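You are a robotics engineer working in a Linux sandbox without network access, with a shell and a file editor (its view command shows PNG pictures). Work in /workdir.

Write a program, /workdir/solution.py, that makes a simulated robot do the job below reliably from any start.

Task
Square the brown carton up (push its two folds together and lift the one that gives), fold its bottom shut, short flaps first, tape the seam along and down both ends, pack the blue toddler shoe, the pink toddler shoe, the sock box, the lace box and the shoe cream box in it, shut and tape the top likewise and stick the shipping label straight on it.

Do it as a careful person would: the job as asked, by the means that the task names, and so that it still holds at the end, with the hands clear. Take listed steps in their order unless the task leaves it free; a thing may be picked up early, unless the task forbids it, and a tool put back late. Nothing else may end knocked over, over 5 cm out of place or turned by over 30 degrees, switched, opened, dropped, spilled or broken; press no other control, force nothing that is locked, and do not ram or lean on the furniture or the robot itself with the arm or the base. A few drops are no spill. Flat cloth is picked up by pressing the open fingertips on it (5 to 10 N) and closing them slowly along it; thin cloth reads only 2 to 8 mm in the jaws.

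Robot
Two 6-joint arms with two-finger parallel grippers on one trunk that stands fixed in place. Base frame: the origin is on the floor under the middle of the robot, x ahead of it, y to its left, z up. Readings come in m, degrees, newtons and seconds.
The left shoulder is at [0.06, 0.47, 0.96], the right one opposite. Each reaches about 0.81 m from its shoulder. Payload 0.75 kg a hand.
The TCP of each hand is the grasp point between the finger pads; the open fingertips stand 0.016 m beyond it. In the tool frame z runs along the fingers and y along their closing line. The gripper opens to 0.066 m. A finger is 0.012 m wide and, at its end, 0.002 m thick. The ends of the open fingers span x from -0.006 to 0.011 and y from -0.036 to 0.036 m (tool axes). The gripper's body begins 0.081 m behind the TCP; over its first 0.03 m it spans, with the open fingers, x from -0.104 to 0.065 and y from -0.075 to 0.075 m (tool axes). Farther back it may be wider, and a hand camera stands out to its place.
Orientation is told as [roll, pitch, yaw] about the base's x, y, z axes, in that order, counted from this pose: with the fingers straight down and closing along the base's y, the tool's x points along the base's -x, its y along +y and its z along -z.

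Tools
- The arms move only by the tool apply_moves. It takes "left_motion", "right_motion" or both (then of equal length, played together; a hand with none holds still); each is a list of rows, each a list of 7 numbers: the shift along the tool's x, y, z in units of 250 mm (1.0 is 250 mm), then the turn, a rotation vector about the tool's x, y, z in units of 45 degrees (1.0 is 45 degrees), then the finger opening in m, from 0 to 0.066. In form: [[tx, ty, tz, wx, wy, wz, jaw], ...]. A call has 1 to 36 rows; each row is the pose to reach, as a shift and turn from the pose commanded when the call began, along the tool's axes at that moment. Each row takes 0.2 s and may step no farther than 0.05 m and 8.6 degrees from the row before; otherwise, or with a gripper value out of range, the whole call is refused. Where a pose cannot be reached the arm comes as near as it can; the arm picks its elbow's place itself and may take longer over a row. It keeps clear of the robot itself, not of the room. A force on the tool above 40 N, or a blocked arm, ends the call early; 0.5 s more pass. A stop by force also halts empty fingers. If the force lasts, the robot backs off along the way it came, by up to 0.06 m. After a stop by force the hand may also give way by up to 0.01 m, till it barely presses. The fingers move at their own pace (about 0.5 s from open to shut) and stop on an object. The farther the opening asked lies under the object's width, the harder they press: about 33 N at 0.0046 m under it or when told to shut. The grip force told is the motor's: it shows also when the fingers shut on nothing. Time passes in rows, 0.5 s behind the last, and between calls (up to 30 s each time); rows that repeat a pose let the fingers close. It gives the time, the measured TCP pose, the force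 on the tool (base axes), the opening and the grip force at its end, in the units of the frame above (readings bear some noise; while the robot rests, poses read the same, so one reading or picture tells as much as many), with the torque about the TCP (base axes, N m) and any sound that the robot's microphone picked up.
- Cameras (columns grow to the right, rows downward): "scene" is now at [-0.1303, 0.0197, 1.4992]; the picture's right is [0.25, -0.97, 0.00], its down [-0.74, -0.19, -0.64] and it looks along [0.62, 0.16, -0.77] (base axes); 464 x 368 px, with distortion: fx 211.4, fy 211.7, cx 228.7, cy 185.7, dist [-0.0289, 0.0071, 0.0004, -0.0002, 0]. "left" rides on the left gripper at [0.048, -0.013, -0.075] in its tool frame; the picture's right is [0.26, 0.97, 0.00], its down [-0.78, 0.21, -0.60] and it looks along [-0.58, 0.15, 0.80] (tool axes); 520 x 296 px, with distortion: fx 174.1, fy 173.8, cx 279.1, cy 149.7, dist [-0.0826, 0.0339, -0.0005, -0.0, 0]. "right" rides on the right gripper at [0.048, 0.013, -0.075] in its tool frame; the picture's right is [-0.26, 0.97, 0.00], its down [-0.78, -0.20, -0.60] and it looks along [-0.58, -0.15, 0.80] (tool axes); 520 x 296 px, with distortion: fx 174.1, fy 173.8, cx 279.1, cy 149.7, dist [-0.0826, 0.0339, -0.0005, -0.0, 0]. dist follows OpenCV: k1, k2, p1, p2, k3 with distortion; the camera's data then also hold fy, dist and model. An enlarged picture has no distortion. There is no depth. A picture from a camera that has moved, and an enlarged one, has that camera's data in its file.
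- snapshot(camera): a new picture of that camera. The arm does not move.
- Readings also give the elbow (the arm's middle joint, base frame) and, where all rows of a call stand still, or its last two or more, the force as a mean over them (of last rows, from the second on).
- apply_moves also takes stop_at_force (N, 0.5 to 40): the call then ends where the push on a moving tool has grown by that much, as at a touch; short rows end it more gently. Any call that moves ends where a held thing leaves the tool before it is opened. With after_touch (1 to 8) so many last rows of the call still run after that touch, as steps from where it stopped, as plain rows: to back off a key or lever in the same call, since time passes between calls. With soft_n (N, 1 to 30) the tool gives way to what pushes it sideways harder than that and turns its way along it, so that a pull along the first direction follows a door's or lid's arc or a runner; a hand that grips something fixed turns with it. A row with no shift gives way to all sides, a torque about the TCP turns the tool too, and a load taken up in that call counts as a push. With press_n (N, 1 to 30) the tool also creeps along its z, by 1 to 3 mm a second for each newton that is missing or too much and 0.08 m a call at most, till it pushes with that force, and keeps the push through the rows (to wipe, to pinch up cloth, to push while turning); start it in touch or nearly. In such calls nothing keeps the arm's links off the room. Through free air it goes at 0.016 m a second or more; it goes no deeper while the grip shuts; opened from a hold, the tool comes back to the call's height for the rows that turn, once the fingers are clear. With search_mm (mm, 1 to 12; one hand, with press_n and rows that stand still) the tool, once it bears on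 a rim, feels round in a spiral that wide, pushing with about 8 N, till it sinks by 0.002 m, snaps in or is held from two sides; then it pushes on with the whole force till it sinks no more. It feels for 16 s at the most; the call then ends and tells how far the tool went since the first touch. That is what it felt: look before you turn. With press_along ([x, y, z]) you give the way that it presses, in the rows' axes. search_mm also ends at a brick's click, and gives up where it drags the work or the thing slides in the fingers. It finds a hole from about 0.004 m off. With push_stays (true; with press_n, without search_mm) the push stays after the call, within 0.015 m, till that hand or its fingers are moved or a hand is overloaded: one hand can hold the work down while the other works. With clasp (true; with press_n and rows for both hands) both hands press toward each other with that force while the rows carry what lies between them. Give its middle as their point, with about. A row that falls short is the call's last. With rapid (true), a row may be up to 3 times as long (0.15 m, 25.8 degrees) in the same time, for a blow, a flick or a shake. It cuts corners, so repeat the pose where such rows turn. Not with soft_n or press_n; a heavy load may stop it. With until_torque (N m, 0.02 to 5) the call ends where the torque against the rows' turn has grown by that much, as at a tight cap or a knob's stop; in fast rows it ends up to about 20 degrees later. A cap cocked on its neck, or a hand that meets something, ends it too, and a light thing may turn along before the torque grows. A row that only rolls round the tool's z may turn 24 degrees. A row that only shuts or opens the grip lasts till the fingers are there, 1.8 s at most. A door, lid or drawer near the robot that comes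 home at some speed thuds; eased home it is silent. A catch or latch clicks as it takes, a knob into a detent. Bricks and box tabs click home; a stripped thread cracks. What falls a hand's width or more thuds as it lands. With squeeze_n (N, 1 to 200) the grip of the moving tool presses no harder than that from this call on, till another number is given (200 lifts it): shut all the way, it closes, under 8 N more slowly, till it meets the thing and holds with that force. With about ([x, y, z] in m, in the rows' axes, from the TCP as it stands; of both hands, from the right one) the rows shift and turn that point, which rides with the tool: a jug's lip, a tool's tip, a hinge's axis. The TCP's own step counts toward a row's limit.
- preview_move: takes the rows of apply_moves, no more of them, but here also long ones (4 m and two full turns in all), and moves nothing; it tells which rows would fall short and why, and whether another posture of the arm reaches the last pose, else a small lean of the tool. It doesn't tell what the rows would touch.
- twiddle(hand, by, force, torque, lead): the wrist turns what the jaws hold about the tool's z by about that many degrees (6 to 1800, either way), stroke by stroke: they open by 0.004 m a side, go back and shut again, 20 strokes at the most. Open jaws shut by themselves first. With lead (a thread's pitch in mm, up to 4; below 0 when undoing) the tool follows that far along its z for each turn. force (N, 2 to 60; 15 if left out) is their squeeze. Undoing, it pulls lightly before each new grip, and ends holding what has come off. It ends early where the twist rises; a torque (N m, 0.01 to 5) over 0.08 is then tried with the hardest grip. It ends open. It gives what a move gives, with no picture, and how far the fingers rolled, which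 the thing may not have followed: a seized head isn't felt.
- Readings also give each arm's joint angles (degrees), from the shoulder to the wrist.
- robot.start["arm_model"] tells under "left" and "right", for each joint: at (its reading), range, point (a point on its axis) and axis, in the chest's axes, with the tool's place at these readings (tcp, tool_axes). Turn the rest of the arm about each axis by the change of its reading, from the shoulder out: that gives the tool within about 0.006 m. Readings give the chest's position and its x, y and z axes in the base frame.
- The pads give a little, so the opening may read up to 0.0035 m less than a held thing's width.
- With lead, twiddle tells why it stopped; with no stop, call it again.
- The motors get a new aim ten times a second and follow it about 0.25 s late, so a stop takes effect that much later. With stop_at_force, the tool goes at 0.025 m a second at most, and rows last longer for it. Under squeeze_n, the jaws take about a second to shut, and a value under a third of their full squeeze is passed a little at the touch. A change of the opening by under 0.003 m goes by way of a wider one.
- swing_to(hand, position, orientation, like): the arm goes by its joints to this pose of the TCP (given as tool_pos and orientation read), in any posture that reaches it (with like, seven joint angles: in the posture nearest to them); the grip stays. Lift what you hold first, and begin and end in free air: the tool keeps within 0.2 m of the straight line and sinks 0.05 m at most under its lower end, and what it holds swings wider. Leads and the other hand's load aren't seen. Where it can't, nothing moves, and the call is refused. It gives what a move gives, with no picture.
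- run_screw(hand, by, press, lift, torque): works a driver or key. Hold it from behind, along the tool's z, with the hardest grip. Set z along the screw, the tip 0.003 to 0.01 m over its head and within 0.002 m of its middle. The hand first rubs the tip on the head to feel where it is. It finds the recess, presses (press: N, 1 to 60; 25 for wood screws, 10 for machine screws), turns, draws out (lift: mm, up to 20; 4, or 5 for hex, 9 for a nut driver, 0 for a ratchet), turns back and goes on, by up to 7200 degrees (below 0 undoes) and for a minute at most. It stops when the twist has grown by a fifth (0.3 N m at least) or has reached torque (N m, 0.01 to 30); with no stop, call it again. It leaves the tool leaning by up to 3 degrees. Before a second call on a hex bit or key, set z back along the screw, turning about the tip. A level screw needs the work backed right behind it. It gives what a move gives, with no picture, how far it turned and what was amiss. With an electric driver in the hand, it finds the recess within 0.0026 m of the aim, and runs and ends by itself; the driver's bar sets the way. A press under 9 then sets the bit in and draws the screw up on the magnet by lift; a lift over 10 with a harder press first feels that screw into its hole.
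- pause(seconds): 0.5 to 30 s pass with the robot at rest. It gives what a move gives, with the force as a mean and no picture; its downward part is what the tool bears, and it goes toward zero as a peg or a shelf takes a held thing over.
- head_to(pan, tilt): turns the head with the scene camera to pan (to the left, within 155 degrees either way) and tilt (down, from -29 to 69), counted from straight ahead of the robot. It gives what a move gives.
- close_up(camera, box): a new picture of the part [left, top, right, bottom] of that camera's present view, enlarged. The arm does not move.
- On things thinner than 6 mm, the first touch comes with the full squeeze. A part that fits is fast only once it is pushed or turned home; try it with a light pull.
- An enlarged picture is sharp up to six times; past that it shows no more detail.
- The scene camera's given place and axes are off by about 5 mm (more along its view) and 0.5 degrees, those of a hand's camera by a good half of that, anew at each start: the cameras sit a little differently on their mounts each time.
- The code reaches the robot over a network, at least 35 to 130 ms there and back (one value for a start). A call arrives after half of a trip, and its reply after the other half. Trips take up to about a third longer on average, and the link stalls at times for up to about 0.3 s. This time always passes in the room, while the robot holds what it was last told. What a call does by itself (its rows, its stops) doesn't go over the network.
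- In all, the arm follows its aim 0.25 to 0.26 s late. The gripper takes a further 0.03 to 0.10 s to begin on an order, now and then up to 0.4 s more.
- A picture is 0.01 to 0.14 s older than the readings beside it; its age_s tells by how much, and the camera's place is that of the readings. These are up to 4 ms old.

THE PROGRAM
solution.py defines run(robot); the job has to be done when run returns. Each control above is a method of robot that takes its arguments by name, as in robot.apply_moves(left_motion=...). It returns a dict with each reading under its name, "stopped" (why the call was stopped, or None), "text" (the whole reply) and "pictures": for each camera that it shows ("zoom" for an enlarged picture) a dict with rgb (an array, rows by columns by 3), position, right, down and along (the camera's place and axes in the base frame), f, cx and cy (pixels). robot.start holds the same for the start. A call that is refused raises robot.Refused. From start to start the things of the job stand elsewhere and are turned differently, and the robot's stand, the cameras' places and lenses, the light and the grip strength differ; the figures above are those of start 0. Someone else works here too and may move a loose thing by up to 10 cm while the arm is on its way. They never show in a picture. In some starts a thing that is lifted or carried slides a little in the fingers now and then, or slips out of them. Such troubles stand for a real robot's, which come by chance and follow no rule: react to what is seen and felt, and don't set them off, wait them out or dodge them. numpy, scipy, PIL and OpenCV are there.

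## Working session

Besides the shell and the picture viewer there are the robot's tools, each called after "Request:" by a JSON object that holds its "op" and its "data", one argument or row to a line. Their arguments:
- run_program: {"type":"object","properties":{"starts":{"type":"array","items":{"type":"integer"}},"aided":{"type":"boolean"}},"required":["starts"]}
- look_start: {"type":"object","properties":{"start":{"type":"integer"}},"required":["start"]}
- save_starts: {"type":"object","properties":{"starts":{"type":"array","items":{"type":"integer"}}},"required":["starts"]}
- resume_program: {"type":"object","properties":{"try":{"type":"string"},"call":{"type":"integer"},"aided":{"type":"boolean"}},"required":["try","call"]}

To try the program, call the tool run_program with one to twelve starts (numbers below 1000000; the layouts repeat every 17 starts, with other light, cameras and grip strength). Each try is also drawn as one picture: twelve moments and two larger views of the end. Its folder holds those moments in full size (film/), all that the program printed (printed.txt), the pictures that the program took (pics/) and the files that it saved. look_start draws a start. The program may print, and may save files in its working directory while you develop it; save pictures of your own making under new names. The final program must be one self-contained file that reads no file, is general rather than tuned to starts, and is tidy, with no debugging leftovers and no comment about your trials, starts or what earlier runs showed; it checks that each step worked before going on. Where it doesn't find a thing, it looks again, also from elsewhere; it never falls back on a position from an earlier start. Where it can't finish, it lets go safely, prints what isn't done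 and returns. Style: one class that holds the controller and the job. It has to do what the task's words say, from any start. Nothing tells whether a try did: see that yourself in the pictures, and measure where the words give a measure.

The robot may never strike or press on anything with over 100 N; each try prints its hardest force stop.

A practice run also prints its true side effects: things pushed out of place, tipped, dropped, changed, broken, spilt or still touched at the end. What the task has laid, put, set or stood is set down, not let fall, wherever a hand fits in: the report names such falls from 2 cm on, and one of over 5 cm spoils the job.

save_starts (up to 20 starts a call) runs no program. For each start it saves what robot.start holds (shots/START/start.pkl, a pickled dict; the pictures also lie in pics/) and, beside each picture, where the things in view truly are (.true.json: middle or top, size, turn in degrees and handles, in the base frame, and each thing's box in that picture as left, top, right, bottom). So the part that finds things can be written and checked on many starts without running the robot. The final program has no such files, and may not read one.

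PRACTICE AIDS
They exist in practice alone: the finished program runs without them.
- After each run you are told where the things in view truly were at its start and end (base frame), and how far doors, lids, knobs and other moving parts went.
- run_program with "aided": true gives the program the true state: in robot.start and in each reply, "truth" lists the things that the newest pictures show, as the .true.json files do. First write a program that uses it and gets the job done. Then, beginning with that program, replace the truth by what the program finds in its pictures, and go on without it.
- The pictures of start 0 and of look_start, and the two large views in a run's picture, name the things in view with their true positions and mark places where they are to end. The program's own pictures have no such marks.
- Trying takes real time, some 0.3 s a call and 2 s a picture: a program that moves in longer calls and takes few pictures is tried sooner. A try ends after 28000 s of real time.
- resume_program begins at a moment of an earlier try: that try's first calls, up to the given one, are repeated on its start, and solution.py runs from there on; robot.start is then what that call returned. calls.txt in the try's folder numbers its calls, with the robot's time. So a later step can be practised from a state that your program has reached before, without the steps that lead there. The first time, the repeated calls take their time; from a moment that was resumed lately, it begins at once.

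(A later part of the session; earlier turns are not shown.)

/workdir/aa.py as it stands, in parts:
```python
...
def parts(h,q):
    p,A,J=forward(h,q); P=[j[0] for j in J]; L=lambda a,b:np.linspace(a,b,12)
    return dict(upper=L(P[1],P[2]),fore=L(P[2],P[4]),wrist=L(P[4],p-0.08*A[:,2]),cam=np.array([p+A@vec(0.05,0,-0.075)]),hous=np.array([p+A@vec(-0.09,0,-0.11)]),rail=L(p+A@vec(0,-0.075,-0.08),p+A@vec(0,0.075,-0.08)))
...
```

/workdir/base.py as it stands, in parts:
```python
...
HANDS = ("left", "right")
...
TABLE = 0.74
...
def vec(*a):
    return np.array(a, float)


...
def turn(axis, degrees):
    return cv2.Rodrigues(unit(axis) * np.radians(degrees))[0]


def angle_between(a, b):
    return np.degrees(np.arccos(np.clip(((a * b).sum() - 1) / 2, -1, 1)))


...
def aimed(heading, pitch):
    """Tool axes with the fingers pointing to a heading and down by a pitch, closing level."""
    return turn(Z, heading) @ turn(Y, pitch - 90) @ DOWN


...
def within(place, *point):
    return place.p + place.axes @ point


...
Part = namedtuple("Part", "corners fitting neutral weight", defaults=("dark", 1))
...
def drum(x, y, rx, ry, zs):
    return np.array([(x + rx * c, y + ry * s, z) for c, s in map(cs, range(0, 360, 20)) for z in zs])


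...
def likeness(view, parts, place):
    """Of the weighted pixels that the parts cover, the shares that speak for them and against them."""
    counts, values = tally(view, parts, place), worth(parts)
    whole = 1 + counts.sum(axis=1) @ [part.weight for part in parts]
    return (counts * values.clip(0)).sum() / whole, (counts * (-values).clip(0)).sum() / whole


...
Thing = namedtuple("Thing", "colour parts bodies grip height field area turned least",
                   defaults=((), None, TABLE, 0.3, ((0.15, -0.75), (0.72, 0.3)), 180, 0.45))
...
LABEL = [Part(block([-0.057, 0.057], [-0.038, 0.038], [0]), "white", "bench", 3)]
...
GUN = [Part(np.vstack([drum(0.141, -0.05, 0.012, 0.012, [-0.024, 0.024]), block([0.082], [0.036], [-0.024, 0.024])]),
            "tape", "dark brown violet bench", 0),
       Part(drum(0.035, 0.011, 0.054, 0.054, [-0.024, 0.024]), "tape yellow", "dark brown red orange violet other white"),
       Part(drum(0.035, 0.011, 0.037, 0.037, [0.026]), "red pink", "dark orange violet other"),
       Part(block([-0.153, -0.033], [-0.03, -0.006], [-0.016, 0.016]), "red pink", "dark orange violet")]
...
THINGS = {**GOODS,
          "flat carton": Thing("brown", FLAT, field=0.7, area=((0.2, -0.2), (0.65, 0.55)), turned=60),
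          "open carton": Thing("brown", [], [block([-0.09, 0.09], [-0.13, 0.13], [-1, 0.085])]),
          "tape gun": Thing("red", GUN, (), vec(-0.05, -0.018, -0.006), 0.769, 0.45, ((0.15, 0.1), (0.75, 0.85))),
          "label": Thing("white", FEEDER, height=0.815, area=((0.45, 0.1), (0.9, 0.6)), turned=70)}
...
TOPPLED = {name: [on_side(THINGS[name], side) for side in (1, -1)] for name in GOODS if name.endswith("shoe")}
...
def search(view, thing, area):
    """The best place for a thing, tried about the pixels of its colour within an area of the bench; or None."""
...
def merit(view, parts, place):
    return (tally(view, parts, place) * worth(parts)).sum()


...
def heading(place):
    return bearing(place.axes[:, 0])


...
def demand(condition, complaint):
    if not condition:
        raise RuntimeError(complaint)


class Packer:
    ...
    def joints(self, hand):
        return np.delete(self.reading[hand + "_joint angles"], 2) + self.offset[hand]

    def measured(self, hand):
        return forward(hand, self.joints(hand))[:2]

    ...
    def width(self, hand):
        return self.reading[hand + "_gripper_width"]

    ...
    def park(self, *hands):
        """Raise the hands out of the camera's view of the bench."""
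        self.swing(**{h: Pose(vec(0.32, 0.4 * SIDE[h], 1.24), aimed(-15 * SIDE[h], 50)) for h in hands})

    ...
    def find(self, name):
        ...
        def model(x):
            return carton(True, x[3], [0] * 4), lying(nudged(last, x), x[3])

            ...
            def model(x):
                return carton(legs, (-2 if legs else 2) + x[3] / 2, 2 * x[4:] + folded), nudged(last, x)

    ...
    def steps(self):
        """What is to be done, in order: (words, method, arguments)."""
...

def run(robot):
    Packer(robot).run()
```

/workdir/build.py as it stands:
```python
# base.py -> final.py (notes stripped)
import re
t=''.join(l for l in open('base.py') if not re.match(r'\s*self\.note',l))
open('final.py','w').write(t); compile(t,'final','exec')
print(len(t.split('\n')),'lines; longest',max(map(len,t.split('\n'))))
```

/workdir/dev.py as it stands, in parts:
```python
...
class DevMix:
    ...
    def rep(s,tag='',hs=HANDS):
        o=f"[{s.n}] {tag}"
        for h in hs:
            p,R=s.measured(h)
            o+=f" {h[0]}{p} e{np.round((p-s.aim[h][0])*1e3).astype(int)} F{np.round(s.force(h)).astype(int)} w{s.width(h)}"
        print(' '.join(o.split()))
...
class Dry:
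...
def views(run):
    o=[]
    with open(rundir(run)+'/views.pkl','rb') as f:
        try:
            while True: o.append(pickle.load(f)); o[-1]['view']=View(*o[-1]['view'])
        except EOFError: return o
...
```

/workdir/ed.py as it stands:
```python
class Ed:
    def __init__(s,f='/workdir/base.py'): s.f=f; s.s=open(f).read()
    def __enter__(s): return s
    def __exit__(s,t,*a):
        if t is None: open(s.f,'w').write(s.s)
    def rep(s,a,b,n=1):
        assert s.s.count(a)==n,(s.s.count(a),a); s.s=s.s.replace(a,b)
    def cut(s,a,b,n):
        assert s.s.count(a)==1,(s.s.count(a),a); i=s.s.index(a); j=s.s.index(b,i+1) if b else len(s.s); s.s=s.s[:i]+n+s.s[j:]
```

View /workdir/pics/a.png

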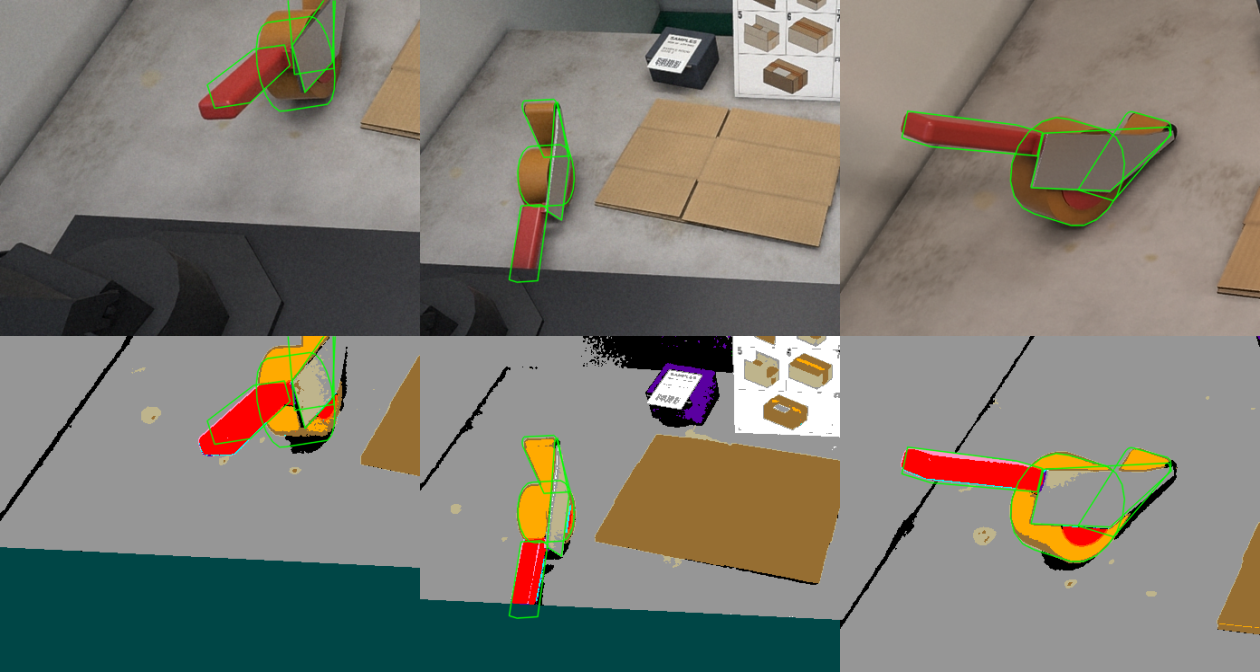

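```bash
cd /workdir; export OMP_NUM_THREADS=1; cat > e1.py <<'E'
from ed import Ed
with Ed() as e:
    e.rep('''parts = [GUN[0], GUN[1], Part(''','''parts = [GUN[0]._replace(weight=0.7), GUN[1], Part(''')
    e.rep('''vec(0, 0.024 * side, 0.035), TABLE + 0.054, 0.45)''','''vec(0, 0.045 * side, 0.042), TABLE + 0.054, 0.45, least=0.3)''')
    e.rep('''    return Thing("dark violet", [thing.parts[0]._replace(corners=drum(-0.01, 0, 0.11, 0.06, [0, 0.05])), *parts],
                 grip=vec(0.02, 0.024 * side, 0.056))''','''    parts.insert(0, thing.parts[0]._replace(corners=drum(-0.01, 0, 0.11, 0.06, [0, 0.05])))
    return Thing("dark violet", [part._replace(weight=1.25 * part.weight) for part in parts], grip=vec(0.02, 0.024 * side, 0.056))''')
    e.rep('''        """Tip a gun that has fallen on its other side back over its nose, letting its handle swivel in a light grip."""
        self.park("left")
        self.find("tape gun")
        if self.things''','''        """Push a gun over that stands on edge; tip one back over its nose that lies on its other side, in a light grip."""
        self.park("left")
        for _ in range(4):
            gun, thing = self.find("tape gun"), self.things["tape gun"]
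            if thing.height == THINGS["tape gun"].height:
                break
            self.draw("left", "tape gun", thing.grip, -thing.grip[1] * gun.axes[:, 1])
        if self.things''')
    e.rep('''            angle, handle = angle_between(gun.axes, goal.axes), within(gun, *grip)
''','''            angle, handle = angle_between(gun.axes, goal.axes), within(gun, *grip)
            demand(gun.p[2] < goal.p[2] + 0.01, "the tape gun stands on edge")
''')
    e.rep('''        first = (54, 62, 46)[self.tries % 3]
''','''        first, roll = ((53, 5), (46, 0), (60, 5))[self.tries % 3]
        levelled = turn(Z, np.interp(angle, (17, 60), (roll, 0)))
''')
    e.rep('''fold.axes @ aimed(90, slope), 0.044,''','''fold.axes @ aimed(90, slope) @ levelled, 0.044,''')
    e.rep('''are pitched so that their corners''','''are pitched and rolled so that their corners''')
E
PYTHONPATH=/workdir python e1.py
cat > shim.py <<'E'


def run(robot):
    import sys, types, pickle, traceback, contextlib
    m = types.ModuleType('base'); m.__dict__.update(globals()); sys.modules['base'] = m
    for c in (Pose, Place, View, Part, Thing): c.__module__ = 'base'
    np.set_printoptions(precision=3, suppress=True, linewidth=160)
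    fmt = lambda x: ' '.join(str(x).replace('. ', ' ').replace('.]', ']').split()).replace('[ ', '[')
    ps = lambda P: fmt(f"{(P.p[:2]*1000).round()} {heading(P):.0f}")
    tb = lambda e: [f'{x.name}:{x.lineno}' for x in traceback.extract_tb(e.__traceback__)][1:]
    class Rec(Packer):
        n = 0; truth = {}
        def dump(s):
            with open('state2.pkl', 'ab') as f: pickle.dump((s.n, {k: v for k, v in s.__dict__.items() if k not in ('robot', 'reading', 'scene', 'things')}, {k: v for k, v in s.reading.items() if k not in ('pictures', 'text')}), f)
        def call(s, name, **k):
            s.dump(); r = super().call(name, **k); s.n += 1
            if r.get('truth'): s.truth = {t['name']: t for t in r['truth']}
            if r.get('stopped'): print('STOP', s.n, r['stopped'][:90])
            for k, v in r.items():
                if 'hear' in k and set(str(v)) <= set('rip, '): print('r' * str(v).count('rip'), end=' ')
                elif 'reach' in k or 'hear' in k: print('!!', s.n, k[:10], str(v)[:110])
            return r
        def look(s, point, width, *a):
            v = super().look(point, width, *a)
            with open('views.pkl', 'ab') as f: pickle.dump(dict(n=s.n, who=sys._getframe(1).f_code.co_name, view=tuple(v), truth=s.truth, q={h: s.joints(h) for h in HANDS}, held=tuple(s.held or ()), box=tuple(s.box or ()), point=point), f)
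            return v
        def note(s, tag, *a):
            A = s.box.axes if s.box else np.eye(3)
            print(fmt(f'[{s.n}] {tag}' + ''.join(f" {h[0].upper()} e{(A.T@(s.measured(h)[0]-s.aim[h].p)*1000).round()} F{(A.T@s.reading[h+'_wrist_force']).round()} w{s.width(h)*1000:.0f}" for h in HANDS[:2 - len(a)])))
        def note_push(s, p): print(p, end='; ')
        def note_goods(s): pass
        def note_hold(s, view, model, x): print(' hold', fmt(x.round()), fmt(np.round(likeness(view, *model(x)), 2)))
        def note_glance(s, name, view, place):
            l = s.places[name]; print(' glance', fmt(((place.p - l.p)[:2] * 1000).round()), round(angle_between(place.axes, l.axes)), fmt(np.round(likeness(view, s.things[name].parts, place), 2)))
        def note_label(s, view, want, seen): print(fmt(f" label off{(want.axes.T@(seen.p-want.p)*1000).round()} {heading(seen)-heading(want):.0f} {np.round(likeness(view,LABEL,seen),2)}"))
        def pick(s, name): print(f'[{s.n}] pick', name, ps(s.places[name])); return super().pick(name)
        def draw(s, h, name, *a): print(f'[{s.n}] draw', name, ps(s.places[name])); return super().draw(h, name, *a)
        def find_tube(s): P, r = super().find_tube(); print(' tube', ps(P), round(r)); return P, r
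        def attempt(s, words, method, *a):
            print(f'== {[w[0] for w in s.steps()].index(words)} @{s.n}')
            def m(*a):
                assert s.reading['time_s'] < 1750, 'LATE'
                try: method(*a)
                except Exception as e: print(f'[{s.n}] FAIL', tb(e)[:-1]); raise
            return super().attempt(words, m, *a)
    b = Rec(robot)
    with open('log.txt', 'w', buffering=1) as o, contextlib.redirect_stdout(o):
        try: b.run()
        except Exception as e: print('ERR', repr(e)[:200], tb(e))
    b.dump(); print(open('log.txt').read().split('\n')[-2][:60], b.n)
E
cat >> build.py <<'E'
b=open('base.py').read(); open('rec.py','w').write(b[:b.index('\n\ndef run(robot)')]+open('shim.py').read()); compile(open('rec.py').read(),'rec','exec')
E
python build.py; cp rec.py solution.py
cat > t1.py <<'E'
from dev import *
L=[THINGS['tape gun']]+TOPPLED['tape gun']
for r,I in (('126_start110',(1,13,14,15,19,71)),('126_start114',(1,14,15))):
    V=views(r)
    for i in I:
        w=V[i]['view']; print(i,[round(merit(w,th.parts,search(w,th,L[0].area))/100) for th in L])
E
python t1.py & python dryall.py | tail; wait
mkdir -p /tmp/x && cd /tmp/x && PYTHONPATH=/workdir python -c "
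import dev,rec
rec.run(dev.Dry(3))"; tail -3 log.txt; df -h /workdir | tail -1
```

```text
1741 lines; longest 145
1 [132, 51, 84, 76, 65, 67, 54]
13 [-16, 37, 27, 38, 11, 22, 73]
14 [-18, 12, 21, 24, 28, 37, 3]
15 [-20, 25, 36, 26, 34, 50, 5]
19 [19, 22, 27, 42, 34, 16, 16]
71 [2, 17, 18, 21, 18, 12, 8]
1 [141, 56, 106, 93, 83, 65, 41]
14 [-7, 10, 2, 6, 4, 5, 23]
15 [-25, 35, 7, 20, 16, 20, 78]
[5] ERR wall shut and tape its top 0.019
[13] ERR wall shut and tape its top 0.013
[14] ERR wall shut and tape its top 0.008
dry done
/dev/vda        252G   13G   69G  16% /
Traceback (most recent call last):
  File "<string>", line 2, in <module>
    import dev,rec
  File "/workdir/dev.py", line 2, in <module>
    import numpy as np, cv2, warnings; warnings.simplefilter("ignore")
    ^^^^^^^^^^^^^^^^^^^^^^^^^^^^^^^^^
ModuleNotFoundError: No module named 'cv2'
tail: cannot open 'log.txt' for reading: No such file or directory
```

```bash
cd /tmp/x && OMP_NUM_THREADS=1 PYTHONPATH=/workdir:$PYTHONPATH timeout 60 python -c "
import dev,rec
rec.run(dev.Dry(3))"; tail -3 log.txt | cut -c1-300; ls -la
```

```text
== 0 @0
total 25320
drwxr-xr-x 2 agent agent     4096 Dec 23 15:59 .
drwxrwxrwt 6 root  root      4096 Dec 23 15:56 ..
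-rw-r--r-- 1 agent agent        8 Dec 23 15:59 log.txt
-rw-r--r-- 1 agent agent   776496 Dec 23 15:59 state2.pkl
-rw-r--r-- 1 agent agent 25135824 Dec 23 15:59 views.pkl
```

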